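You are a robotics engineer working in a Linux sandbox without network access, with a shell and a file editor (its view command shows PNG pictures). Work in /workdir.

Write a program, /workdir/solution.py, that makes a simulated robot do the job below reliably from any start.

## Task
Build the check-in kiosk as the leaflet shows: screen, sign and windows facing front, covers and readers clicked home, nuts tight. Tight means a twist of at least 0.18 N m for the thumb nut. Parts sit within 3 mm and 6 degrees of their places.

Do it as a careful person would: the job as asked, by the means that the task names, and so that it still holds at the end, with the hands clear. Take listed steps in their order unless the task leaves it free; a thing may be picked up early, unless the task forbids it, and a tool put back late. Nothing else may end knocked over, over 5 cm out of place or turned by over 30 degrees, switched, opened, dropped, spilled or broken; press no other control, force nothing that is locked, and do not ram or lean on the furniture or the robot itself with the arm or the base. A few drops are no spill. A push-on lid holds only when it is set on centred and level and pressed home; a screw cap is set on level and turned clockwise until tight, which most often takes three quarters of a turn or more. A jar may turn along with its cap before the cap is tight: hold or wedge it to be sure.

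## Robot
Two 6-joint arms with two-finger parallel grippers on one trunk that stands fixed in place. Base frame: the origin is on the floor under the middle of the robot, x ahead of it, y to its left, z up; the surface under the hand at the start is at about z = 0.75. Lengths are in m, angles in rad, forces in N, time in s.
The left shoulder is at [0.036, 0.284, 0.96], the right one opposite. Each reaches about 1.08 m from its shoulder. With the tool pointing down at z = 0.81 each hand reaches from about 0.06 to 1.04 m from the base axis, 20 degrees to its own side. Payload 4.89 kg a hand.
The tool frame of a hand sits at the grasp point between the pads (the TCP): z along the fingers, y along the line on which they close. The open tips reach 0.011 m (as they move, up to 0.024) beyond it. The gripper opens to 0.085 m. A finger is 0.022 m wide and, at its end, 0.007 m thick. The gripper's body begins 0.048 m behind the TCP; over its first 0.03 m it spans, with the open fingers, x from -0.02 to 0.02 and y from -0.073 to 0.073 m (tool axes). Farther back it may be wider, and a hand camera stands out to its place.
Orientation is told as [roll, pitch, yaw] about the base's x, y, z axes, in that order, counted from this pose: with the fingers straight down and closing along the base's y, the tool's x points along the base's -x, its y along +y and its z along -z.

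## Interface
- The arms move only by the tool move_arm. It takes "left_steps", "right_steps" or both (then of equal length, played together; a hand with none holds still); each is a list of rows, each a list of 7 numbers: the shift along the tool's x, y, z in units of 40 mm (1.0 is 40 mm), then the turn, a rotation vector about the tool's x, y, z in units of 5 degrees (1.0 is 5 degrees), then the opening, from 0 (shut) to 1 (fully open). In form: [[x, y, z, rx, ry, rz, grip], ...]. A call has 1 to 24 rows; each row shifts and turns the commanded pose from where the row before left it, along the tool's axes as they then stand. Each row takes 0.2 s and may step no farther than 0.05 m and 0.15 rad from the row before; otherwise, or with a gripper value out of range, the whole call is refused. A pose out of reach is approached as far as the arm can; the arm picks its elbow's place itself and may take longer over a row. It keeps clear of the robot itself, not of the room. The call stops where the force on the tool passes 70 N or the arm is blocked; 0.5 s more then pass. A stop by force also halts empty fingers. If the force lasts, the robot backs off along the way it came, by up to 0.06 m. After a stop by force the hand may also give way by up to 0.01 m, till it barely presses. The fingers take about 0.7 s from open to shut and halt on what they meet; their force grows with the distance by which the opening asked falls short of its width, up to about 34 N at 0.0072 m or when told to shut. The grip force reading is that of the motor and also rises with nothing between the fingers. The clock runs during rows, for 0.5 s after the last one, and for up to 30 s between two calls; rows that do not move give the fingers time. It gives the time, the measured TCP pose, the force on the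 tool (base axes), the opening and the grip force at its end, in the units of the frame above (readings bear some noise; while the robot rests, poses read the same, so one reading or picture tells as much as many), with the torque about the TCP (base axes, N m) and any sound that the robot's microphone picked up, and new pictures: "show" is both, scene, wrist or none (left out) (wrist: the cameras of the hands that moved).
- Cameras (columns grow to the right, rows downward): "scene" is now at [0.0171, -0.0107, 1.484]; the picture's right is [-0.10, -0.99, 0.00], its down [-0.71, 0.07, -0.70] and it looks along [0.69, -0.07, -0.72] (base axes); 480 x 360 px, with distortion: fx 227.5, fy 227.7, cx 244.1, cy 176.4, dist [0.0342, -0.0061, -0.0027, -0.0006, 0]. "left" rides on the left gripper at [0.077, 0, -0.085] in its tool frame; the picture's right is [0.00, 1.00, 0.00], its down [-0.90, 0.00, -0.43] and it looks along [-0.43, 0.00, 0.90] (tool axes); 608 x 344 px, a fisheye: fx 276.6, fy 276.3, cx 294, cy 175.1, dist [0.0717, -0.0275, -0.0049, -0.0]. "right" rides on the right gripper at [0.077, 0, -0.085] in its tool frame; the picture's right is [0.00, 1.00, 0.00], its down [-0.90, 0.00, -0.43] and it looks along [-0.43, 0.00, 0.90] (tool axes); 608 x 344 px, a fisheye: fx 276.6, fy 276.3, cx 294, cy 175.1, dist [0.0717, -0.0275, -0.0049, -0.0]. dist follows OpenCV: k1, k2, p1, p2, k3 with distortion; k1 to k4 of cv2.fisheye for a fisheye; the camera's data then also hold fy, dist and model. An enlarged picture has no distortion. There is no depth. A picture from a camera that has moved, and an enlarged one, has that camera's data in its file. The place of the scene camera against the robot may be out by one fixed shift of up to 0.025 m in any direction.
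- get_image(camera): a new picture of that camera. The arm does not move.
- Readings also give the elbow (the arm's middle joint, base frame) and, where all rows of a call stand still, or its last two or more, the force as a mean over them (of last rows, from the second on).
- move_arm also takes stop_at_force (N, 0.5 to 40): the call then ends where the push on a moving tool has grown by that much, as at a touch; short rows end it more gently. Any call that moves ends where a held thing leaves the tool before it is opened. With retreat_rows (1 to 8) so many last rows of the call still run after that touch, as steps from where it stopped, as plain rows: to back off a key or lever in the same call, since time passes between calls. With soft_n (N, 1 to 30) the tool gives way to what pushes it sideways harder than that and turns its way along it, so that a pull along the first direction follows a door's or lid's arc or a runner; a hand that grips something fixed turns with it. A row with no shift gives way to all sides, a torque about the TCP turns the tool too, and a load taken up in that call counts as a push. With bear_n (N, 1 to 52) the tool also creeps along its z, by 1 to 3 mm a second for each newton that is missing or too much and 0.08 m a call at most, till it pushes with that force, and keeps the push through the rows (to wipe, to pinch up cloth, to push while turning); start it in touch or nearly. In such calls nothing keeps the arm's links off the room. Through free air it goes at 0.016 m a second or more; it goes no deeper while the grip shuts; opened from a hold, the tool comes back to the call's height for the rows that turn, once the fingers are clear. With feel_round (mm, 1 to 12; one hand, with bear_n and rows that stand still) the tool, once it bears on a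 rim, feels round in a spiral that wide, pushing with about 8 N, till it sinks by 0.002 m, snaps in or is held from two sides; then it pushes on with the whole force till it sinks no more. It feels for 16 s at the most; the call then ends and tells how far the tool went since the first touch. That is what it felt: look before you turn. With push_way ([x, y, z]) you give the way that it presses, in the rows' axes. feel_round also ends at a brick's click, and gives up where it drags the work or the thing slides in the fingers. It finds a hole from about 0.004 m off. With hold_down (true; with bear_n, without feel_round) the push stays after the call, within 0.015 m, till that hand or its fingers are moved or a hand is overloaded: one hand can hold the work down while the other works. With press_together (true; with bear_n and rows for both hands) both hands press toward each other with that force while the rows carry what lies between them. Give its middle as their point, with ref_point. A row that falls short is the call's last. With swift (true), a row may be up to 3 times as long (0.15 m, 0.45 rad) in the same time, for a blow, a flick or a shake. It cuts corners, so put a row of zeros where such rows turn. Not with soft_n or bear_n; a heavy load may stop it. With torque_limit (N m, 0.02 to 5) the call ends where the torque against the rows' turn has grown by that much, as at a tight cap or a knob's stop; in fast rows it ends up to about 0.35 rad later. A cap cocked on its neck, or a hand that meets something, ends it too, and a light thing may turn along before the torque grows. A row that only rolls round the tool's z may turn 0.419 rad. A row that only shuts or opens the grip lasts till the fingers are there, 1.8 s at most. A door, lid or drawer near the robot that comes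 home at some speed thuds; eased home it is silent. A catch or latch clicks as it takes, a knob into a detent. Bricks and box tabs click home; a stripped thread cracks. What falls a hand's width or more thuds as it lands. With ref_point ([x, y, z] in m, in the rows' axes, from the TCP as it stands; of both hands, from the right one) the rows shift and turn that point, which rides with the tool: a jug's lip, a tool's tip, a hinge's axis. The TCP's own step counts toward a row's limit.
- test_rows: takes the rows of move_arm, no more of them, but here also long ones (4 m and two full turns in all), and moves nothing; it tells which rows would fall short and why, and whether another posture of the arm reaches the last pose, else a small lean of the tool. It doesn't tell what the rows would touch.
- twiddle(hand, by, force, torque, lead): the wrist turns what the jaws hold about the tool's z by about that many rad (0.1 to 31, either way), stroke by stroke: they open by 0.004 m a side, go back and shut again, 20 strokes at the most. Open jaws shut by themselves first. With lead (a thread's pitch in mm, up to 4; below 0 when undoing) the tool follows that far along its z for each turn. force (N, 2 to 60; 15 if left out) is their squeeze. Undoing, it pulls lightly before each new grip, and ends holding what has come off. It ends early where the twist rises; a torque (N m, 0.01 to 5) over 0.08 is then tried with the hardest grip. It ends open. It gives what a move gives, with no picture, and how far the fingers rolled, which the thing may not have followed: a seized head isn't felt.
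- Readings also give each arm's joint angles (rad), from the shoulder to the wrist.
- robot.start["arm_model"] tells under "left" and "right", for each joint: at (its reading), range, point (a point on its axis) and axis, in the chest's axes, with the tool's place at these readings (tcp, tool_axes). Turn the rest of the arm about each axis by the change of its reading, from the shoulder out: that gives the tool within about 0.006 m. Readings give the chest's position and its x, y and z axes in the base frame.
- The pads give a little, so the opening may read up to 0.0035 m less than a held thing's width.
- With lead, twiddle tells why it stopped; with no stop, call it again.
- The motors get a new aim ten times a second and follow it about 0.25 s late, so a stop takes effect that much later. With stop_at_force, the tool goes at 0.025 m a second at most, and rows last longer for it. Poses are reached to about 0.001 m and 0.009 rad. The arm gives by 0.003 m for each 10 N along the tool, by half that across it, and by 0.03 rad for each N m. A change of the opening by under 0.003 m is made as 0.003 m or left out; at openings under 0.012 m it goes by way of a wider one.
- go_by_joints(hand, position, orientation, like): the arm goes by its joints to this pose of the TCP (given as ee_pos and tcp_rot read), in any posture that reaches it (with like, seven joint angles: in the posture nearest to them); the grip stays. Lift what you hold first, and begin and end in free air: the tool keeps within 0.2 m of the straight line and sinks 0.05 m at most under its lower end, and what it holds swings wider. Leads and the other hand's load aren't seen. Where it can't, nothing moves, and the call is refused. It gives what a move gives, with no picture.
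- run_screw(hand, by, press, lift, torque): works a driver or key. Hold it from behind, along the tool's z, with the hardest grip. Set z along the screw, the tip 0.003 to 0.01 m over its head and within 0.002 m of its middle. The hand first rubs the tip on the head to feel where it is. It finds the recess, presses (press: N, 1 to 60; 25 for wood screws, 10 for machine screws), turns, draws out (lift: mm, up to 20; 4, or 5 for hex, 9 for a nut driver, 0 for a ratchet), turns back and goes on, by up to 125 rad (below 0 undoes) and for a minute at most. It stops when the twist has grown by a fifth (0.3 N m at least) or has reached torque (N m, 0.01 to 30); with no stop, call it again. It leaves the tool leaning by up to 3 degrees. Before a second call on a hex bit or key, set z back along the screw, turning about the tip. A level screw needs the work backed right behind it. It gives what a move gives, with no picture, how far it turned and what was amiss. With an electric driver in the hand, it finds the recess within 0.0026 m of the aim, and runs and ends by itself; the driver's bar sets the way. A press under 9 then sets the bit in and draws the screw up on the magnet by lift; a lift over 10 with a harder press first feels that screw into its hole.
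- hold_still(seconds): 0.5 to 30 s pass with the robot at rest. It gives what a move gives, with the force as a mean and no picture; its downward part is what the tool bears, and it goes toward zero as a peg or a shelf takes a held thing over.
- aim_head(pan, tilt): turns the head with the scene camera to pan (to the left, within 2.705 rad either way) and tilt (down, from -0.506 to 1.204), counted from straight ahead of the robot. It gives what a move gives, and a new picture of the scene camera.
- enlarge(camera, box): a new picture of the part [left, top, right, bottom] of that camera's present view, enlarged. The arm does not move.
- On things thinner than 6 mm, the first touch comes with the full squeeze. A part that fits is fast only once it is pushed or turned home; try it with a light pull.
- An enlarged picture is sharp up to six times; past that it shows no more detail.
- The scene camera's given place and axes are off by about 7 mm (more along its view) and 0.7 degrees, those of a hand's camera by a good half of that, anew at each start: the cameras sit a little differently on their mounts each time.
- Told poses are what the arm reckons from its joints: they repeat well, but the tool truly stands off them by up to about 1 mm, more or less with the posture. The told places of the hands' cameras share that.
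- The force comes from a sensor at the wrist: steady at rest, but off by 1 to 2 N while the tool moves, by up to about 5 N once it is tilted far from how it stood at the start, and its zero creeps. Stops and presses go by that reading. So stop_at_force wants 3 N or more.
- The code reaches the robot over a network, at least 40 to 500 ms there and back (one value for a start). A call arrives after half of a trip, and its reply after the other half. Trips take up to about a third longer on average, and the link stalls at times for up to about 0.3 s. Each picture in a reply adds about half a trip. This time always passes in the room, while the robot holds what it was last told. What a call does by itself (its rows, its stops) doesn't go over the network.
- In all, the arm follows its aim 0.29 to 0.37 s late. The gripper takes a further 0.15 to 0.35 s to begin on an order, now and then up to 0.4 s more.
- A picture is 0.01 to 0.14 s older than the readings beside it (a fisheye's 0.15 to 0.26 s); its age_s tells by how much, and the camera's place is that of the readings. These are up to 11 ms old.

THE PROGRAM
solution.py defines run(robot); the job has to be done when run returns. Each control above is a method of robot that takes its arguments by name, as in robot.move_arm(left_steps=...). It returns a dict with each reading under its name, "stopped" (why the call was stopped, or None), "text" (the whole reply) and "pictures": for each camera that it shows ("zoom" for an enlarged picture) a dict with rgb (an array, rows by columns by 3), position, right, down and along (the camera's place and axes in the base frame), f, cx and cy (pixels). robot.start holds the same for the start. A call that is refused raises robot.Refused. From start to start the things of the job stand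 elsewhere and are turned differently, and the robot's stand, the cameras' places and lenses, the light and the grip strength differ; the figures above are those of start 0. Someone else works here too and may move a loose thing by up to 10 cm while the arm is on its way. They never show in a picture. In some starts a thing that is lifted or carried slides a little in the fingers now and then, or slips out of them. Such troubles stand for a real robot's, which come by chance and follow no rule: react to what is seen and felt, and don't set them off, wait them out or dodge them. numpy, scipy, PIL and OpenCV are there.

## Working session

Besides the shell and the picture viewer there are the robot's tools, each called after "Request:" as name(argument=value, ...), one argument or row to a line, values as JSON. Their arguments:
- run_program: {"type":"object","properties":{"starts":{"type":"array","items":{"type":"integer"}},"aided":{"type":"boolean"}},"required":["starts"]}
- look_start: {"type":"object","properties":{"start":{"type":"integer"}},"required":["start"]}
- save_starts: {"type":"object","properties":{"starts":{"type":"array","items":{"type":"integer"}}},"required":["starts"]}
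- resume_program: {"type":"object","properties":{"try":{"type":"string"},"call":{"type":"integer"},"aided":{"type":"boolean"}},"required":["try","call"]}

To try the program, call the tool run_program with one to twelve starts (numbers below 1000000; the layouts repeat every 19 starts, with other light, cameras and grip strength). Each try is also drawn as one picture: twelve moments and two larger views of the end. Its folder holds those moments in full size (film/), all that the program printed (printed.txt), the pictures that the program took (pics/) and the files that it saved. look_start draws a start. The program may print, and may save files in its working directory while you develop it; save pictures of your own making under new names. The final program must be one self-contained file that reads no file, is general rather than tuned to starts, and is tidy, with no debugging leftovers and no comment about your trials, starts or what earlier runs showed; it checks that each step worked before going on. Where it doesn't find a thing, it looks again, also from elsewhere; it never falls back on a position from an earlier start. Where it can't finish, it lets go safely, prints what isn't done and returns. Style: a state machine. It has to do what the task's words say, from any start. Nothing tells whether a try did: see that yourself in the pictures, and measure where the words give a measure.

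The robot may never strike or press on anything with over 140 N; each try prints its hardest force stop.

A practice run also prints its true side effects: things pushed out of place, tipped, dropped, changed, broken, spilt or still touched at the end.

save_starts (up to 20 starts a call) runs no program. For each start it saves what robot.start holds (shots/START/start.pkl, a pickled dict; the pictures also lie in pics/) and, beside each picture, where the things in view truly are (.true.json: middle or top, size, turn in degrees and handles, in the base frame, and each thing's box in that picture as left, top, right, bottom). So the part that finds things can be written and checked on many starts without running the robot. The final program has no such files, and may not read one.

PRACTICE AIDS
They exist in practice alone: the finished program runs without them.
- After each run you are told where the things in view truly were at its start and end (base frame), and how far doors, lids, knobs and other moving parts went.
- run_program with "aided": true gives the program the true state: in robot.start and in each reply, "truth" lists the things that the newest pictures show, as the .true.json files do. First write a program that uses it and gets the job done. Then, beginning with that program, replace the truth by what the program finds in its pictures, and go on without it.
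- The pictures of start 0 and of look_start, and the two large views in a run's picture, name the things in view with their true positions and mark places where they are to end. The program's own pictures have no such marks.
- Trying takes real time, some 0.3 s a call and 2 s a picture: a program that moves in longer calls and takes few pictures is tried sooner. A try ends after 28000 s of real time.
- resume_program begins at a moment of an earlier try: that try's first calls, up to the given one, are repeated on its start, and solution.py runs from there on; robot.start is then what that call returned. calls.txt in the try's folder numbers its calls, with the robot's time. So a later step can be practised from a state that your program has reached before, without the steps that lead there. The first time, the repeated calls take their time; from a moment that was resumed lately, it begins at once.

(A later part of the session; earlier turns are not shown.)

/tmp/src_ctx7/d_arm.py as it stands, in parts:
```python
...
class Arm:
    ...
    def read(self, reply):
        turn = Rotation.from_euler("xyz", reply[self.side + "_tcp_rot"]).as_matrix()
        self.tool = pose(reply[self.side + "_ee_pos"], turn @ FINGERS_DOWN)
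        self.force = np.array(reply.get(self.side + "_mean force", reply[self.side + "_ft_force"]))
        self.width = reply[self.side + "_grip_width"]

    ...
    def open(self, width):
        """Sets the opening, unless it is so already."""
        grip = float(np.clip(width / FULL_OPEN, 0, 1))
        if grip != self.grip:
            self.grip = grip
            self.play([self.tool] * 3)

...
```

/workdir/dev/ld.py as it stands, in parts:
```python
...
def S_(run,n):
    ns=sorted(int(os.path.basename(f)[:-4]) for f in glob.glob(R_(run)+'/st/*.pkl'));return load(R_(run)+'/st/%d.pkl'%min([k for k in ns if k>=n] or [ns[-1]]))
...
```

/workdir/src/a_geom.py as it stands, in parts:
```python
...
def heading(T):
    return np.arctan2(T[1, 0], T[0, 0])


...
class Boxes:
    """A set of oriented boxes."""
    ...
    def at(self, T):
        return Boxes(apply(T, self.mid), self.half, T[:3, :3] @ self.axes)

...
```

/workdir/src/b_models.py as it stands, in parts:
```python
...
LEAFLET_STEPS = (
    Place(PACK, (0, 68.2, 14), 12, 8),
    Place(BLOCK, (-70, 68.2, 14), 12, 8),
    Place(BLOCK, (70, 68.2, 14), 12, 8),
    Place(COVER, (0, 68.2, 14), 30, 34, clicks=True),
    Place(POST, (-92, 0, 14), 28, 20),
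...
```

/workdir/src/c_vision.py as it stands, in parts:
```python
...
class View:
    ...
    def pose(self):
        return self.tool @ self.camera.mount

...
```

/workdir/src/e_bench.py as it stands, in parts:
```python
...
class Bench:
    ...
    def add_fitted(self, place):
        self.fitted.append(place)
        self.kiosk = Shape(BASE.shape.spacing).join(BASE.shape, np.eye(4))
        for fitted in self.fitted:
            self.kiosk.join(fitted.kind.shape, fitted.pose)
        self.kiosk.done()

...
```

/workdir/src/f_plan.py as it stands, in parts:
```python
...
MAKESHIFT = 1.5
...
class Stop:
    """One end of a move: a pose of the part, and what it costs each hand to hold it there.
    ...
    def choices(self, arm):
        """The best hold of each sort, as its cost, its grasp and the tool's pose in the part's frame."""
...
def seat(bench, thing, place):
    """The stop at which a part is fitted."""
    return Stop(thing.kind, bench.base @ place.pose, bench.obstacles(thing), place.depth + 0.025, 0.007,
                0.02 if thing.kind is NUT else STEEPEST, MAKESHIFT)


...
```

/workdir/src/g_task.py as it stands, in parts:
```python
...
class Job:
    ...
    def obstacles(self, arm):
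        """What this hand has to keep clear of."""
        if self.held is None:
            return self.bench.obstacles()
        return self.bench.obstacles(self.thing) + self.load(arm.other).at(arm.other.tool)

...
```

Request:
run_program(
  starts=[19,22,29,31,33,35],
  aided=true,
)

```text
start 19: the program ran to its end; ended at 1990 s after 788 calls; force stops 0; side effects: none; picture: runs/033_start19/film.png
truly, at the start (base frame, m): kiosk base middle [0.702, -0.128, 0.772], turned -177.0 degrees; ballast block middle [0.646, -0.625, 0.765], turned -55.0 degrees; ballast block middle [0.714, -0.477, 0.774], turned 105.0 degrees; power pack middle [0.561, -0.276, 0.772], turned 31.0 degrees; frame post middle [0.765, 0.308, 0.845], turned -90.0 degrees; frame post middle [0.765, 0.116, 0.845], turned -90.0 degrees; tablet sill middle [0.612, 0.381, 0.758], turned 163.0 degrees; check-in tablet middle [0.83, 0.212, 0.811], turned -90.0 degrees; frame rail middle [0.703, 0.212, 0.769], turned -90.0 degrees; header sign middle [0.765, 0.212, 0.782], turned -90.0 degrees; label roll middle [0.724, -0.567, 0.764], turned 51.0 degrees; stylus holder middle [0.874, -0.294, 0.761], turned -165.0 degrees; stylus middle [0.794, -0.323, 0.806], turned -88.0 degrees; ballast cover middle [0.598, 0.179, 0.777], turned -107.0 degrees; thumb nut middle [0.571, -0.364, 0.766], turned -88.0 degrees; thumb nut middle [0.556, -0.424, 0.766], turned -116.0 degrees
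truly, at the end (base frame, m): kiosk base middle [0.702, -0.128, 0.772], turned -177.0 degrees; ballast block middle [0.636, -0.199, 0.779], turned 3.0 degrees; ballast block middle [0.777, -0.192, 0.779], turned -177.0 degrees; power pack middle [0.706, -0.195, 0.779], turned 3.0 degrees; frame post middle [0.611, -0.133, 0.85], turned -178.0 degrees; frame post middle [0.794, -0.123, 0.85], turned -177.0 degrees; tablet sill middle [0.702, -0.128, 0.8], turned 3.0 degrees; check-in tablet middle [0.703, -0.128, 0.86], turned -177.0 degrees; frame rail middle [0.703, -0.128, 0.924], turned 3.0 degrees; header sign middle [0.703, -0.128, 0.949], turned -177.0 degrees; label roll middle [0.793, -0.057, 0.783], turned -11.0 degrees; stylus holder middle [0.599, -0.067, 0.784], turned 3.0 degrees; stylus middle [0.6, -0.067, 0.815], turned -176.0 degrees; ballast cover middle [0.706, -0.196, 0.782], turned -177.0 degrees; thumb nut middle [0.794, -0.123, 0.933], turned -108.0 degrees; thumb nut middle [0.611, -0.133, 0.933], turned -113.0 degrees
['162 ballast block LO PL AP LO SE LO PL AP GR LI CA AL EN PR RE CH ', '283 post LO PL AP GR LI CA CA SE LO PL AP GR LI CA AL EN PR RE CH ']
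['170 MOVED ballast block [0.555, -0.617, 0.765] from [0.776, -0.192, 0.779]', '299 MOVED frame post [0.671, 0.041, 0.836] from [0.794, -0.123, 0.85]']
END t=1989 real=1494 cpu=257

start 22: the program ran to its end; ended at 1890 s after 730 calls; force stops 0; side effects: none; picture: runs/033_start22/film.png
truly, at the start (base frame, m): kiosk base middle [0.742, -0.027, 0.772], turned -100.0 degrees; ballast block middle [0.632, -0.503, 0.765], turned -80.0 degrees; ballast block middle [0.739, -0.384, 0.774], turned -21.0 degrees; power pack middle [0.53, -0.223, 0.765], turned 84.0 degrees; frame post middle [0.765, 0.408, 0.845], turned -90.0 degrees; frame post middle [0.765, 0.216, 0.845], turned -90.0 degrees; tablet sill middle [0.524, 0.209, 0.758], turned 92.0 degrees; check-in tablet middle [0.83, 0.312, 0.811], turned -90.0 degrees; frame rail middle [0.703, 0.312, 0.769], turned -90.0 degrees; header sign middle [0.765, 0.312, 0.782], turned -90.0 degrees; label roll middle [0.576, -0.084, 0.764], turned 43.0 degrees; stylus holder middle [0.894, -0.375, 0.77], turned 157.0 degrees; stylus middle [0.817, -0.237, 0.806], turned -90.0 degrees; ballast cover middle [0.585, 0.312, 0.777], turned -90.0 degrees; thumb nut middle [0.61, -0.274, 0.766], turned -171.0 degrees; thumb nut middle [0.593, -0.352, 0.766], turned -90.0 degrees
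truly, at the end (base frame, m): kiosk base middle [0.742, -0.027, 0.772], turned -100.0 degrees; ballast block middle [0.798, -0.108, 0.779], turned 80.0 degrees; ballast block middle [0.822, 0.031, 0.779], turned 80.0 degrees; power pack middle [0.81, -0.038, 0.779], turned 80.0 degrees; frame post middle [0.727, -0.117, 0.85], turned 80.0 degrees; frame post middle [0.758, 0.064, 0.85], turned -100.0 degrees; tablet sill middle [0.742, -0.026, 0.8], turned 80.0 degrees; check-in tablet middle [0.742, -0.027, 0.86], turned -100.0 degrees; frame rail middle [0.742, -0.027, 0.924], turned 81.0 degrees; header sign middle [0.742, -0.027, 0.949], turned -100.0 degrees; label roll middle [0.694, 0.078, 0.783], turned 13.0 degrees; stylus holder middle [0.661, -0.114, 0.784], turned 170.0 degrees; stylus middle [0.661, -0.114, 0.815], turned -162.0 degrees; ballast cover middle [0.809, -0.038, 0.782], turned 80.0 degrees; thumb nut middle [0.758, 0.064, 0.933], turned 179.0 degrees; thumb nut middle [0.727, -0.117, 0.933], turned -87.0 degrees
['561 orange reader LO PL AP GR LI CA LA LO PL AP GR LI CA LA LO PL AP GR LI CA AL EN PR RE CH ']
[]
END t=1890 real=1418 cpu=241

start 29: the program ran to its end; ended at 2374 s after 921 calls; force stops 0; side effects: none; picture: runs/033_start29/film.png
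truly, at the start (base frame, m): kiosk base middle [0.595, -0.075, 0.772], turned -104.0 degrees; ballast block middle [0.427, -0.509, 0.774], turned 156.0 degrees; ballast block middle [0.405, -0.227, 0.765], turned -160.0 degrees; power pack middle [0.602, -0.502, 0.774], turned 59.0 degrees; frame post middle [0.615, 0.308, 0.845], turned -90.0 degrees; frame post middle [0.615, 0.116, 0.845], turned -90.0 degrees; tablet sill middle [0.5, 0.212, 0.767], turned -90.0 degrees; check-in tablet middle [0.68, 0.212, 0.811], turned -90.0 degrees; frame rail middle [0.553, 0.212, 0.769], turned -90.0 degrees; header sign middle [0.615, 0.212, 0.782], turned -90.0 degrees; label roll middle [0.527, -0.522, 0.773], turned 22.0 degrees; stylus holder middle [0.834, -0.41, 0.77], turned -161.0 degrees; stylus middle [0.667, -0.337, 0.806], turned -90.0 degrees; ballast cover middle [0.435, 0.212, 0.777], turned -90.0 degrees; thumb nut middle [0.443, -0.372, 0.766], turned -90.0 degrees; thumb nut middle [0.461, -0.444, 0.766], turned -145.0 degrees
truly, at the end (base frame, m): kiosk base middle [0.595, -0.075, 0.772], turned -104.0 degrees; ballast block middle [0.678, -0.023, 0.779], turned -104.0 degrees; ballast block middle [0.645, -0.159, 0.779], turned -104.0 degrees; power pack middle [0.662, -0.091, 0.779], turned 76.0 degrees; frame post middle [0.574, -0.164, 0.85], turned 76.0 degrees; frame post middle [0.617, 0.014, 0.85], turned -104.0 degrees; tablet sill middle [0.595, -0.075, 0.8], turned -103.0 degrees; check-in tablet middle [0.595, -0.075, 0.86], turned -103.0 degrees; frame rail middle [0.595, -0.075, 0.925], turned -103.0 degrees; header sign middle [0.595, -0.075, 0.949], turned -103.0 degrees; label roll middle [0.553, 0.032, 0.783], turned 53.0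 degrees; stylus holder middle [0.508, -0.157, 0.784], turned 166.0 degrees; stylus middle [0.507, -0.156, 0.816], turned -122.0 degrees; ballast cover middle [0.661, -0.091, 0.782], turned -104.0 degrees; thumb nut middle [0.617, 0.014, 0.933], turned -105.0 degrees; thumb nut middle [0.574, -0.164, 0.934], turned -121.0 degrees
['162 ballast block SE LO PL AP LO SE LO PL AP GR LI CA AL EN PR RE CH ', '505 rail LO PL AP GR LI CA CA SE LO PL AP GR LI CA AL TH PR RE CH ', '604 thumb nut LO PL AP GR LI CA AL EN BA AL EN TI CH ', '744 orange reader LO PL AP GR LI CA LA LO PL AP GR LI CA LA LO PL AP GR LI CA AL EN PR RE CH ']
['236 MOVED ballast block [0.456, -0.253, 0.765] from [0.405, -0.227, 0.765]', '591 OFF thumb nut [-1.1 -0.1  2.5] tilt 0/2']
END t=2374 real=1719 cpu=295

start 31: the program ran to its end; ended at 2520 s after 888 calls; force stops 0; side effects: none; picture: runs/033_start31/film.png
truly, at the start (base frame, m): kiosk base middle [0.756, 0.057, 0.772], turned 78.0 degrees; ballast block middle [0.518, -0.237, 0.764], turned -112.0 degrees; ballast block middle [0.651, -0.373, 0.774], turned 178.0 degrees; power pack middle [0.526, -0.155, 0.764], turned 101.0 degrees; frame post middle [0.765, 0.458, 0.845], turned -90.0 degrees; frame post middle [0.765, 0.266, 0.845], turned -90.0 degrees; tablet sill middle [0.628, 0.54, 0.758], turned -8.0 degrees; check-in tablet middle [0.83, 0.362, 0.811], turned -90.0 degrees; frame rail middle [0.703, 0.362, 0.769], turned -90.0 degrees; header sign middle [0.765, 0.362, 0.782], turned -90.0 degrees; label roll middle [0.586, -0.441, 0.764], turned -28.0 degrees; stylus holder middle [0.831, -0.373, 0.779], turned 15.0 degrees; stylus middle [0.817, -0.187, 0.806], turned -90.0 degrees; ballast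 cover middle [0.585, 0.362, 0.777], turned -90.0 degrees; thumb nut middle [0.593, -0.222, 0.766], turned -90.0 degrees; thumb nut middle [0.593, -0.302, 0.766], turned -90.0 degrees
truly, at the end (base frame, m): kiosk base middle [0.756, 0.057, 0.772], turned 78.0 degrees; ballast block middle [0.675, 0.003, 0.779], turned 78.0 degrees; ballast block middle [0.704, 0.14, 0.779], turned -103.0 degrees; power pack middle [0.69, 0.072, 0.779], turned 77.0 degrees; frame post middle [0.775, 0.147, 0.85], turned -102.0 degrees; frame post middle [0.737, -0.033, 0.85], turned -102.0 degrees; tablet sill middle [0.756, 0.057, 0.8], turned -102.0 degrees; check-in tablet middle [0.756, 0.057, 0.86], turned 78.0 degrees; frame rail middle [0.755, 0.058, 0.924], turned 78.0 degrees; header sign middle [0.755, 0.058, 0.949], turned 78.0 degrees; label roll middle [0.801, -0.049, 0.783], turned 161.0 degrees; stylus holder middle [0.841, 0.141, 0.784], turned -11.0 degrees; stylus middle [0.817, -0.187, 0.806], turned -90.0 degrees; ballast cover middle [0.689, 0.071, 0.782], turned 78.0 degrees; thumb nut middle [0.737, -0.033, 0.933], turned -117.0 degrees; thumb nut middle [0.775, 0.147, 0.933], turned -91.0 degrees
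Not done: orange reader, blue reader, printer cover, stylus
[]
['117 OFF power pack [ 0.9 -0.4  0.1] tilt 4/180', '138 OFF power pack [-0.  -0.5 -1.1] tilt 0/180', '164 OFF ballast block [ 0.  -0.4 -1.3] tilt 0/180', '488 OFF thumb nut [ 1.1 -0.6 -2.4] tilt 0/1', '550 OFF stylus holder [ 1.9 -0.2 -2.3] tilt 1/0']
END t=2519 real=2063 cpu=685

start 33: the program ran to its end; ended at 767 s after 456 calls; force stops 0; side effects: none; picture: runs/033_start33/film.png
truly, at the start (base frame, m): kiosk base middle [0.601, -0.122, 0.772], turned 99.0 degrees; ballast block middle [0.541, -0.633, 0.765], turned 94.0 degrees; ballast block middle [0.43, -0.378, 0.769], turned -128.0 degrees; power pack middle [0.671, -0.312, 0.769], turned -32.0 degrees; frame post middle [0.665, 0.258, 0.845], turned -90.0 degrees; frame post middle [0.665, 0.066, 0.845], turned -90.0 degrees; tablet sill middle [0.425, 0.163, 0.758], turned -94.0 degrees; check-in tablet middle [0.73, 0.162, 0.811], turned -90.0 degrees; frame rail middle [0.603, 0.162, 0.769], turned -90.0 degrees; header sign middle [0.665, 0.162, 0.782], turned -90.0 degrees; label roll middle [0.554, -0.396, 0.773], turned -168.0 degrees; stylus holder middle [0.748, -0.3, 0.77], turned 125.0 degrees; stylus middle [0.717, -0.387, 0.806], turned -90.0 degrees; ballast cover middle [0.485, 0.162, 0.777], turned -90.0 degrees; thumb nut middle [0.493, -0.422, 0.766], turned -90.0 degrees; thumb nut middle [0.476, -0.479, 0.766], turned -23.0 degrees
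truly, at the end (base frame, m): kiosk base middle [0.601, -0.122, 0.772], turned 99.0 degrees; ballast block middle [0.545, -0.202, 0.779], turned -80.0 degrees; ballast block middle [0.43, -0.378, 0.769], turned -128.0 degrees; power pack middle [0.533, -0.133, 0.779], turned 99.0 degrees; frame post middle [0.665, 0.258, 0.845], turned -90.0 degrees; frame post middle [0.665, 0.066, 0.845], turned -90.0 degrees; tablet sill middle [0.425, 0.163, 0.758], turned -94.0 degrees; check-in tablet middle [0.73, 0.162, 0.811], turned -90.0 degrees; frame rail middle [0.603, 0.162, 0.769], turned -90.0 degrees; header sign middle [0.665, 0.162, 0.782], turned -90.0 degrees; label roll middle [0.554, -0.396, 0.773], turned -168.0 degrees; stylus holder middle [0.748, -0.3, 0.77], turned 125.0 degrees; stylus middle [0.717, -0.387, 0.806], turned -90.0 degrees; ballast cover middle [0.485, 0.162, 0.777], turned -90.0 degrees; thumb nut middle [0.493, -0.422, 0.766], turned -90.0 degrees; thumb nut middle [0.476, -0.479, 0.766], turned -23.0 degrees
Not done: ballast block, ballast cover, post, post, sill, tablet, rail, thumb nut, thumb nut, sign, stylus holder, label roll, orange reader, blue reader, printer cover, stylus
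[]
[]
END t=767 real=766 cpu=204

start 35: the program ran to its end; ended at 2101 s after 802 calls; force stops 0; side effects: none; picture: runs/033_start35/film.png
truly, at the start (base frame, m): kiosk base middle [0.745, -0.047, 0.772], turned -84.0 degrees; ballast block middle [0.723, -0.521, 0.764], turned -173.0 degrees; ballast block middle [0.572, -0.511, 0.769], turned 47.0 degrees; power pack middle [0.602, -0.253, 0.774], turned 70.0 degrees; frame post middle [0.765, 0.358, 0.845], turned -90.0 degrees; frame post middle [0.765, 0.166, 0.845], turned -90.0 degrees; tablet sill middle [0.654, 0.326, 0.767], turned -90.0 degrees; check-in tablet middle [0.83, 0.262, 0.811], turned -90.0 degrees; frame rail middle [0.703, 0.262, 0.769], turned -90.0 degrees; header sign middle [0.765, 0.262, 0.782], turned -90.0 degrees; label roll middle [0.654, -0.452, 0.773], turned 168.0 degrees; stylus holder middle [0.997, -0.439, 0.77], turned 138.0 degrees; stylus middle [0.817, -0.287, 0.806], turned -90.0 degrees; ballast cover middle [0.592, 0.228, 0.777], turned -91.0 degrees; thumb nut middle [0.604, -0.339, 0.766], turned 28.0 degrees; thumb nut middle [0.593, -0.402, 0.766], turned -90.0 degrees
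truly, at the end (base frame, m): kiosk base middle [0.745, -0.047, 0.772], turned -84.0 degrees; ballast block middle [0.804, 0.031, 0.779], turned -83.0 degrees; ballast block middle [0.82, -0.108, 0.779], turned 97.0 degrees; power pack middle [0.813, -0.039, 0.779], turned 97.0 degrees; frame post middle [0.755, -0.138, 0.85], turned 96.0 degrees; frame post middle [0.734, 0.045, 0.85], turned -83.0 degrees; tablet sill middle [0.745, -0.047, 0.8], turned -83.0 degrees; check-in tablet middle [0.745, -0.046, 0.86], turned -83.0 degrees; frame rail middle [0.744, -0.046, 0.924], turned -83.0 degrees; header sign middle [0.744, -0.046, 0.949], turned -84.0 degrees; label roll middle [0.668, 0.04, 0.783], turned -171.0 degrees; stylus holder middle [0.691, -0.153, 0.784], turned -174.0 degrees; stylus middle [0.691, -0.153, 0.815], turned -52.0 degrees; ballast cover middle [0.812, -0.039, 0.782], turned -83.0 degrees; thumb nut middle [0.734, 0.045, 0.933], turned 35.0 degrees; thumb nut middle [0.755, -0.138, 0.933], turned -92.0 degrees
['585 orange reader LO PL AP GR LI LO PL AP GR LI CA LA LO PL AP GR LI CA LA LO SE LO PL AP GR LI CA LA LO PL AP GR LI CA AL EN PR RE CH ']
['318 OFF sill [-0.6  1.2  1. ] tilt 0/5', '321 OFF sill [-0.3  1.4  1.2] tilt 0/5']
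END t=2100 real=1531 cpu=273
```

```bash
cd /workdir; grep -v '^ ' runs/033_start33/log.txt | tail -22 | cut -c1-150; echo; awk '/==== orange/{f=1} f' runs/033_start31/log.txt | cut -c1-170 | head -90
```

```text
140 PLAN right cost 0.5 w 28 tilt 0 0 final True
140 APPROACH [ 0.   0.  -0.2] [ 0. -0.  0.]
143 GRASP 
146 LIFT 
147 CARRY 
149 ALIGN  base [ 0.2  0.3 -0.8] [-0.   0.1  0.1]
158 ENTER 
159 PRESS 
161 RELEASE 
163 CHECK  base [ 0.1 -0.1  0.2] [-0. -0. -0.]
167 NEXT ==== ballast block t=313 real=375 cpu=82
167 SEARCH found [0.424 0.157 0.79 ] up [-0.169  0.965 -0.2  ]
233 LOOK 
239 SEARCH found [0.427 0.152 0.788] up [-0.256  0.967 -0.008]
304 LOOK 
311 SEARCH found [0.424 0.163 0.787] up [-0.061  0.974 -0.217]
376 LOOK 
383 SEARCH found [0.424 0.172 0.782] up [-0.005  0.969 -0.248]
448 LOOK 
455 SEARCH 
455 GIVE_UP 
455 FINISH 

622 NEXT ==== orange reader t=1671 real=1225 cpu=180
622 LOOK [-0.7 -1.1  2.3] [-65.3  66.3   1.9]
633 PLAN 
    #634 move  h=nan F=[ 0.9  0.  -1.1] M=[-0.01  0.12 -0.01] w=0.0  
    #635 move  h=nan F=[ 0.7 -0.5 -0.5] M=[0.07 0.08 0.01] w=0.0  
    #636 move stop_at_force=4 h=nan F=[ 0.6 -0.4  0.1] M=[0.05 0.09 0.  ] w=0.0  
    #637 move stop_at_force=7 h=nan F=[ 0.3 -1.1 -0.2] M=[ 0.09  0.02 -0.01] w=0.0  
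    #638 move  h=nan F=[ 0.3 -0.4 -0.6] M=[ 0.04  0.03 -0.01] w=0.0  
    #639 move  h=nan F=[ 0.4 -0.4 -0.8] M=[0.06 0.06 0.  ] w=0.0  
633 PUSH 
639 LOOK [ 1.2 -8.  -8.8] [ 0.  -0.  31.1]
647 PLAN 
    #648 move  h=nan F=[ 0.4 -0.7 -1. ] M=[0.06 0.01 0.  ] w=0.0  
    #649 move  h=nan F=[ 0.2 -0.2 -0.3] M=[0.02 0.02 0.01] w=0.0  
    #650 move stop_at_force=4 h=nan F=[ 0.2 -0.6  1.1] M=[0.1  0.07 0.02] w=0.0  
    #651 move stop_at_force=7 h=nan F=[0.  1.1 1. ] M=[ 0.09 -0.01  0.  ] w=0.0 3 (right hand): TOUCH's line, as far along as the tool got 
    #652 move  h=nan F=[0.  2.3 2.2] M=[ 0.04  0.04 -0.02] w=0.0  
    #653 move  h=nan F=[ 0.2 -0.1 -0.8] M=[ 0.02  0.07 -0.01] w=0.0  
647 PUSH 
653 LOOK [ 0.1  0.5 -0.3] [-2.2  0.5 -0.8]
661 PLAN 
    #662 move  h=nan F=[ 0.5 -0.4 -0.5] M=[0.05 0.03 0.01] w=0.0  
    #663 move  h=nan F=[ 0.5 -0.1 -0.2] M=[-0.02  0.08  0.01] w=0.0  
    #664 move stop_at_force=4 h=nan F=[ 0.5 -0.5 -0.1] M=[0.07 0.06 0.02] w=0.0  
    #665 move stop_at_force=7 h=nan F=[-0.1 -0.4 -0.6] M=[ 0.04 -0.01  0.  ] w=0.0  
    #666 move  h=nan F=[ 0.7 -0.1 -1. ] M=[-0.01  0.09  0.01] w=0.0  
    #667 move  h=nan F=[ 0.2 -0.2 -0.7] M=[ 0.01  0.06 -0.01] w=0.0  
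661 PUSH 
667 LOOK [-3.  -1.3 -0.1] [-0.4  0.5 -4.4]
675 PLAN 
    #676 move  h=nan F=[ 0.  -0.8 -0.6] M=[ 0.08 -0.04  0.  ] w=0.0  
    #677 move  h=nan F=[ 0.2 -0.6  0.2] M=[ 0.09 -0.06  0.03] w=0.0  
    #678 move stop_at_force=4 h=nan F=[-0.4 -0.8  0.4] M=[ 0.08 -0.1   0.07] w=0.0  
    #679 move stop_at_force=7 h=nan F=[ 1.  -1.4  2.3] M=[ 0.08 -0.01  0.02] w=0.0  
    #680 move  h=nan F=[-0.3 -0.1 -0.4] M=[-0.04 -0.12  0.03] w=0.0  
    #681 move  h=nan F=[-0.2 -0.4 -0.4] M=[ 0.02 -0.09  0.03] w=0.0  
675 PUSH 
681 LOOK [ 2.2 -2.3  0.1] [-0.6 -0.2  1.7]
689 PLAN 
689 PUSH 
689 SEARCH found [ 0.861 -0.103  0.763] up [-0.019  1.    -0.021]
702 LOOK [-0.8 -0.5 -0.2] [-3.2  2.5  1.4]
710 PLAN 
710 PUSH 
710 SEARCH found [ 0.861 -0.103  0.763] up [-0.02   1.     0.007]
733 LOOK [-0.6 -0.6 -0.3] [-3.9  0.6 -0. ]
741 PLAN 
741 PUSH 
741 SEARCH found [ 0.861 -0.103  0.763] up [-0.007  1.    -0.009]
806 LOOK [-1.  -0.7  0.1] [-2.7  1.5  0.1]
814 PLAN 
814 PUSH 
814 SEARCH found [ 0.86  -0.103  0.762] up [0.029 1.    0.011]
879 LOOK [-0.3 -0.5  1.2] [-0.5 -0.3 -0.8]
887 PLAN 
887 PUSH 
887 SEARCH 
887 GIVE_UP 
887 FINISH 
```

```bash
cd /workdir && python show.py 033_start31 622 690 420 4; cp v/a.png v/b.png; python show.py 033_start33 233 240 450 3; cat show.py
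```

```text
exec(open('/workdir/dev/ld.py').read())
a=sys.argv[1:];show(a[0],int(a[1]),int(a[2]),*map(int,a[3:]))
```

View /workdir/v/b.png

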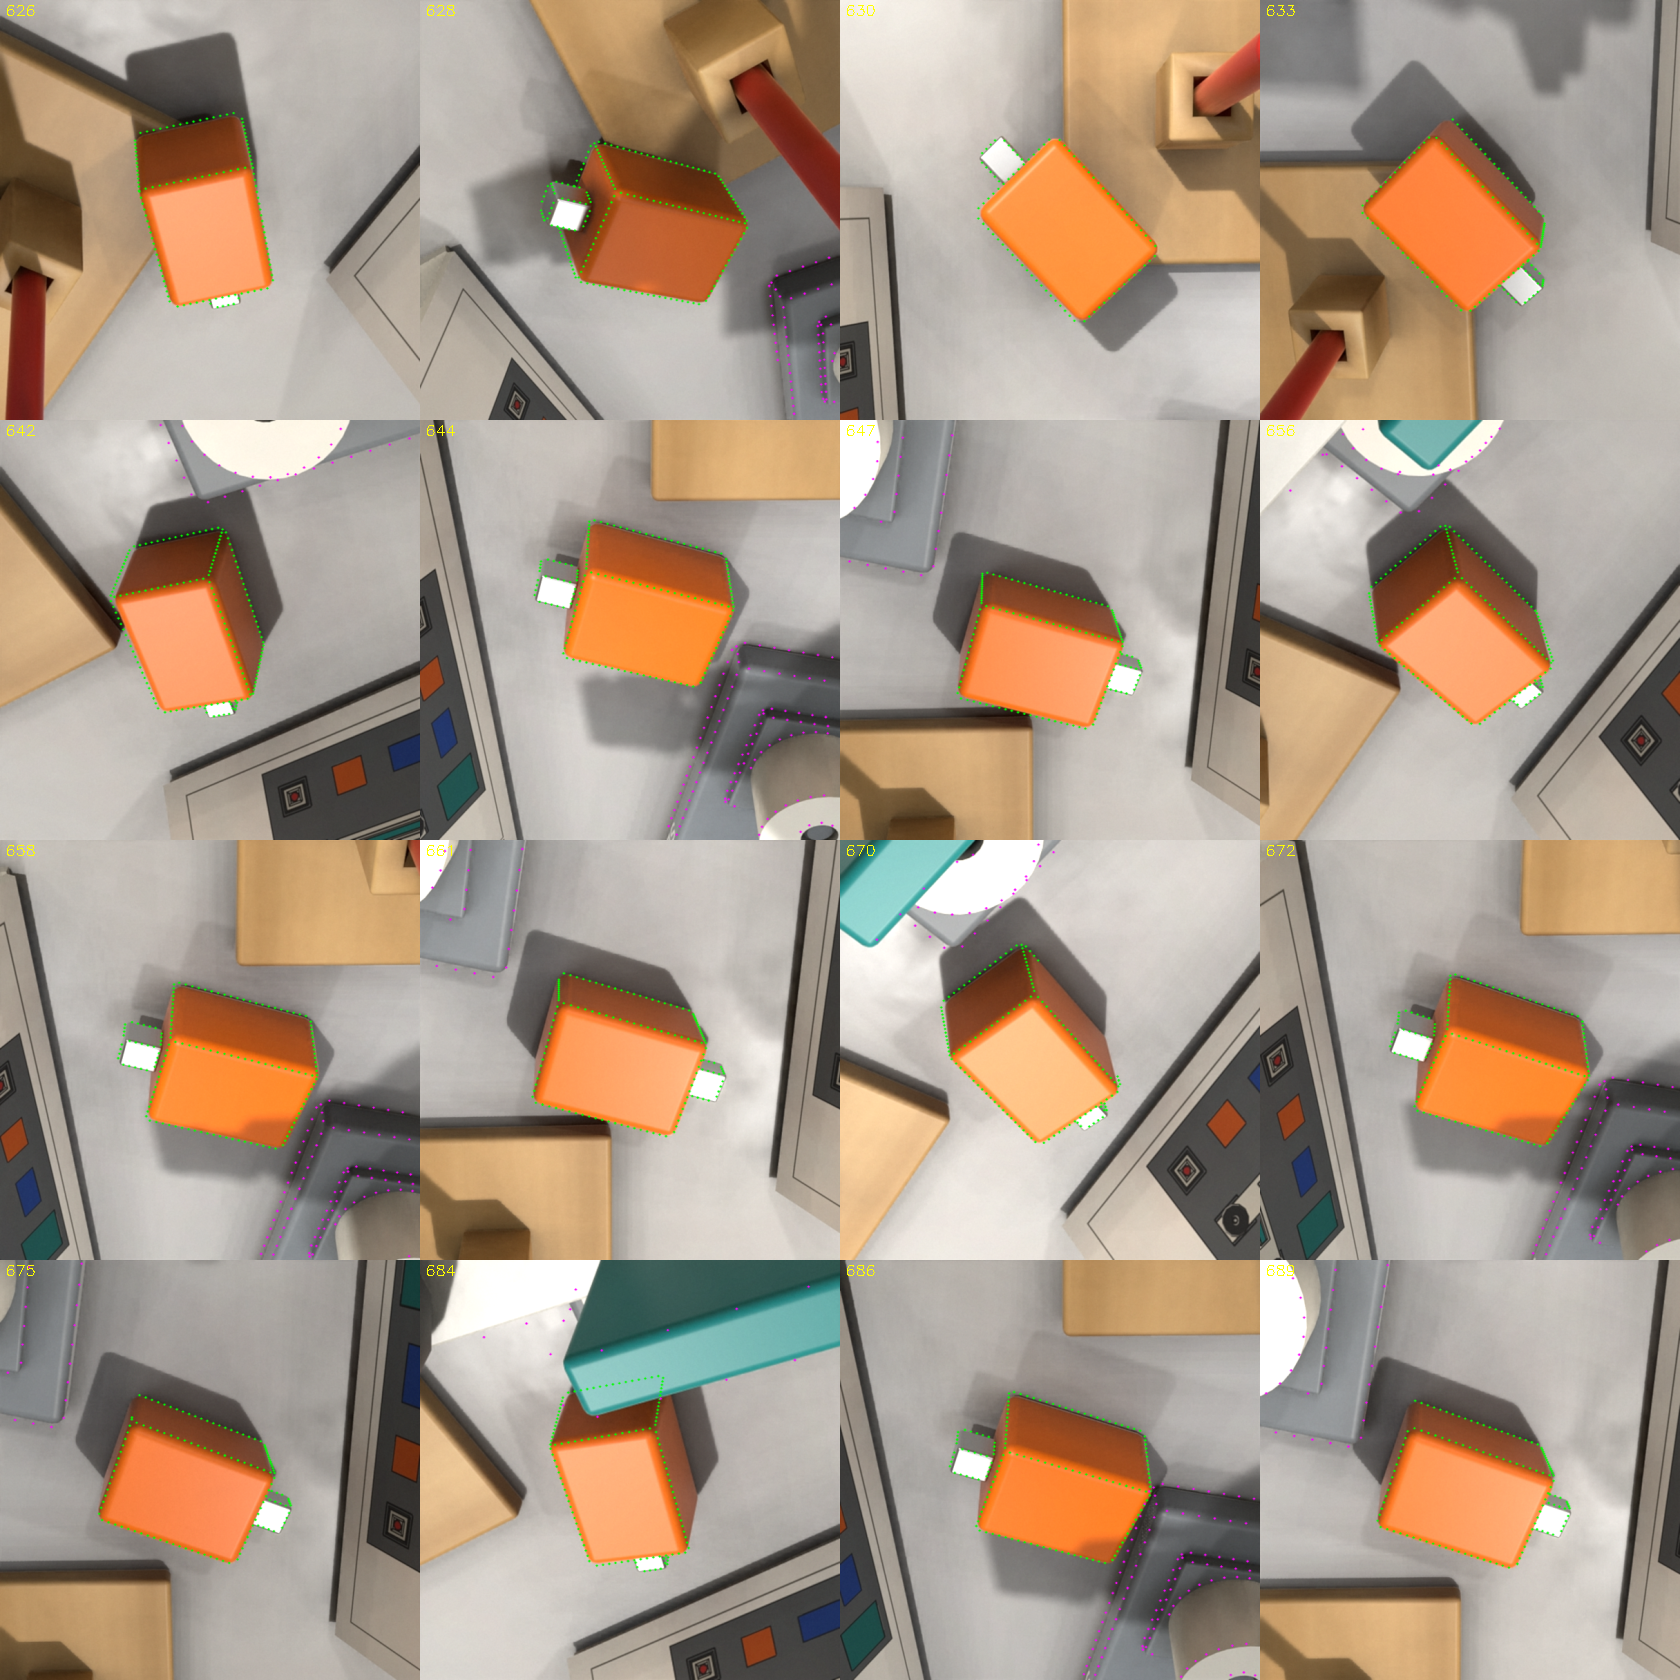

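```bash
cd /workdir && cat > /tmp/t.py <<'E'
exec(open('/workdir/dev/ld.py').read())
run='033_start31'
for n in (633,647,689):
    job,st=S_(run,n);b=job.bench;th=job.thing;k=th.kind;print(n,st,th.middle,th.pose[2,:3],np.degrees(heading(th.pose)))
    others=b.obstacles(th)
    start=Stop(k,th.pose,others)
    for arm in job.arms:
        ch=start.choices(arm);print(arm.side,len(ch),[(round(c,1),int(start.widths[n]*1e3),(th.pose@T)[:3,2].round(2)) for c,n,T in sorted(ch,key=lambda e:e[0])[:4]])
    # who blocks
    groups={'leaflet':b.fixtures[1:],'table':b.fixtures[:1],'kiosk':b.kiosk.solids.at(b.base),**{x.kind.name:x.boxes for x in b.loose+b.boards if x is not th}}
    for name,g in groups.items():
        rest=sum((v for kk,v in groups.items() if kk!=name),Boxes());s=Stop(k,th.pose,rest)
        print('   without',name,[len(s.choices(a)) for a in job.arms])
print(b.fixtures.mid,b.base[:3,3])
E
OMP_NUM_THREADS=1 python /tmp/t.py
```

```text
633 State.PLAN [ 0.857 -0.157  0.772] [-0.  1.  0.] -137.48983224343877
right 1 [(np.float64(1.9), 30, array([ 0.17, -0.19, -0.97]))]
left 0 []
   without leaflet [3, 0]
   without table [1, 0]
   without kiosk [6, 6]
   without printer cover [1, 0]
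   without blue reader [1, 0]
   without stylus [6, 0]
   without frame board [1, 0]
   without small parts board [1, 0]
647 State.PLAN [ 0.861 -0.115  0.763] [-0.  1.  0.] -106.40020017016009
right 5 [(np.float64(0.6), 30, array([ 0.,  0., -1.])), (np.float64(0.7), 30, array([ 0.,  0., -1.])), (np.float64(0.9), 30, array([ 0.25, -0.07, -0.97])), (np.float64(1.1), 30, array([ 0.25, -0.07, -0.97]))]
left 0 []
   without leaflet [6, 0]
   without table [5, 0]
   without kiosk [9, 6]
   without printer cover [5, 0]
   without blue reader [5, 0]
   without stylus [5, 0]
   without frame board [5, 0]
   without small parts board [5, 0]
689 State.PLAN [ 0.86  -0.103  0.763] [ 0.056  0.998 -0.003] -109.84996303149019
right 5 [(np.float64(0.5), 30, array([-0.02, -0.05, -1.  ])), (np.float64(0.7), 30, array([-0.02, -0.05, -1.  ])), (np.float64(1.4), 30, array([ 0.23, -0.14, -0.96])), (np.float64(1.7), 30, array([ 0.23, -0.14, -0.96]))]
left 0 []
   without leaflet [6, 0]
   without table [5, 0]
   without kiosk [9, 4]
   without printer cover [5, 0]
   without blue reader [5, 0]
   without stylus [5, 0]
   without frame board [5, 0]
   without small parts board [5, 0]
[[0.9   0.    0.55 ]
 [0.983 0.047 0.886]] [0.755 0.056 0.749]
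```

View /workdir/runs/033_start31/film.png

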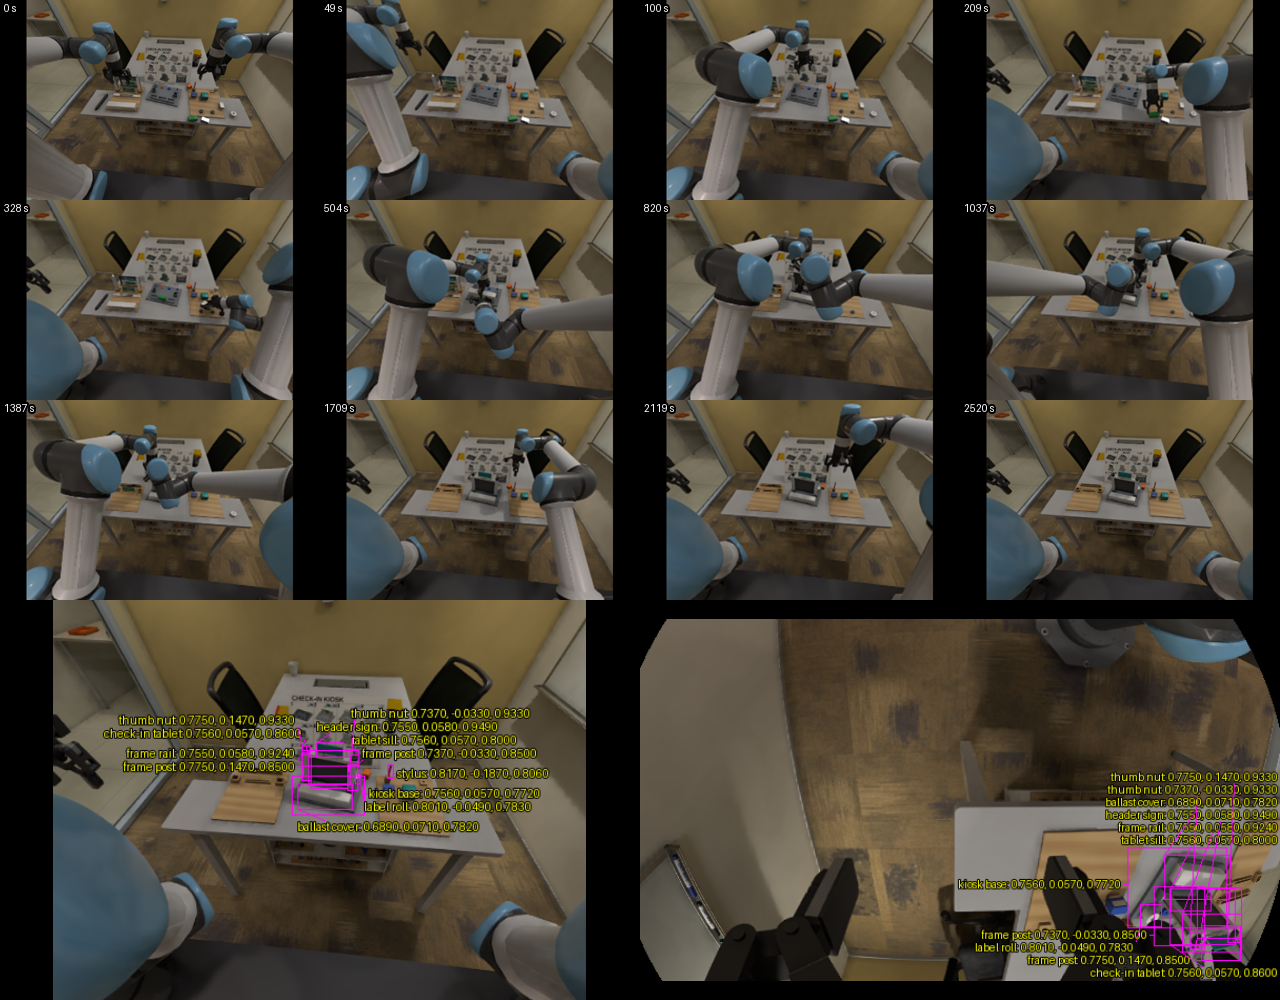

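```bash
cd /workdir && cat > /tmp/t.py <<'E'
exec(open('/workdir/dev/ld.py').read())
run='033_start31'
job,st=S_(run,689);b=job.bench;th=job.thing
for place in LEAFLET_STEPS[14:]:
    k=place.kind;th=[x for x in b.loose if x.kind is k][0];g=seat(b,th,place);print(k.name,g.pose[:3,3])
    for arm in job.arms:
        ch=g.choices(arm);print('  ',arm.side,len(ch),[(round(c,1),int(g.widths[n]*1e3),(g.pose@T)[:3,2].round(2),(g.pose@T)[:3,0].round(1)) for c,n,T in sorted(ch,key=lambda e:e[0])[:3]])
    groups={'leaflet':b.fixtures[1:],'table':b.fixtures[:1],'kiosk':b.kiosk.solids.at(b.base)}
    for name,gg in groups.items():
        rest=sum((v for kk,v in groups.items() if kk!=name),Boxes());s=Stop(k,g.pose,rest,g.rise,g.opening,poorest=MAKESHIFT)
        print('   without',name,[len(s.choices(a)) for a in job.arms])
    b.loose.remove(th);b.add_fitted(place)
E
OMP_NUM_THREADS=1 python /tmp/t.py
```

```text
orange reader [0.829 0.084 0.764]
   right 0 []
   left 0 []
   without leaflet [0, 0]
   without table [0, 0]
   without kiosk [36, 55]
blue reader [0.816 0.021 0.764]
   right 1 [(np.float64(0.9), 44, array([-0.13,  0.03, -0.99]), array([ 1. , -0.2, -0.1]))]
   left 0 []
   without leaflet [1, 0]
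   without table [1, 0]
   without kiosk [42, 47]
printer cover [ 0.801 -0.049  0.764]
   right 8 [(np.float64(0.6), 51, array([-0.13,  0.03, -0.99]), array([ 1. , -0.2, -0.1])), (np.float64(1.1), 51, array([-0.25,  0.05, -0.97]), array([ 0.9, -0.2, -0.3])), (np.float64(1.8), 51, array([ 0.08,  0.37, -0.92]), array([-0.2, -0.9, -0.4]))]
   left 1 [(np.float64(1.4), 51, array([-0.13,  0.03, -0.99]), array([ 1. , -0.2, -0.1]))]
   without leaflet [16, 1]
   without table [16, 1]
   without kiosk [48, 46]
stylus [0.84  0.141 0.766]
   right 0 []
   left 19 [(np.float64(0.6), 9, array([-0.17, -0.19, -0.97]), array([-0.6, -0.7,  0.3])), (np.float64(0.7), 9, array([-0.17, -0.19, -0.97]), array([ 0.6,  0.7, -0.3])), (np.float64(0.8), 9, array([ 0., -0., -1.]), array([-0.7,  0.7, -0. ]))]
   without leaflet [0, 19]
   without table [0, 19]
   without kiosk [16, 19]
```

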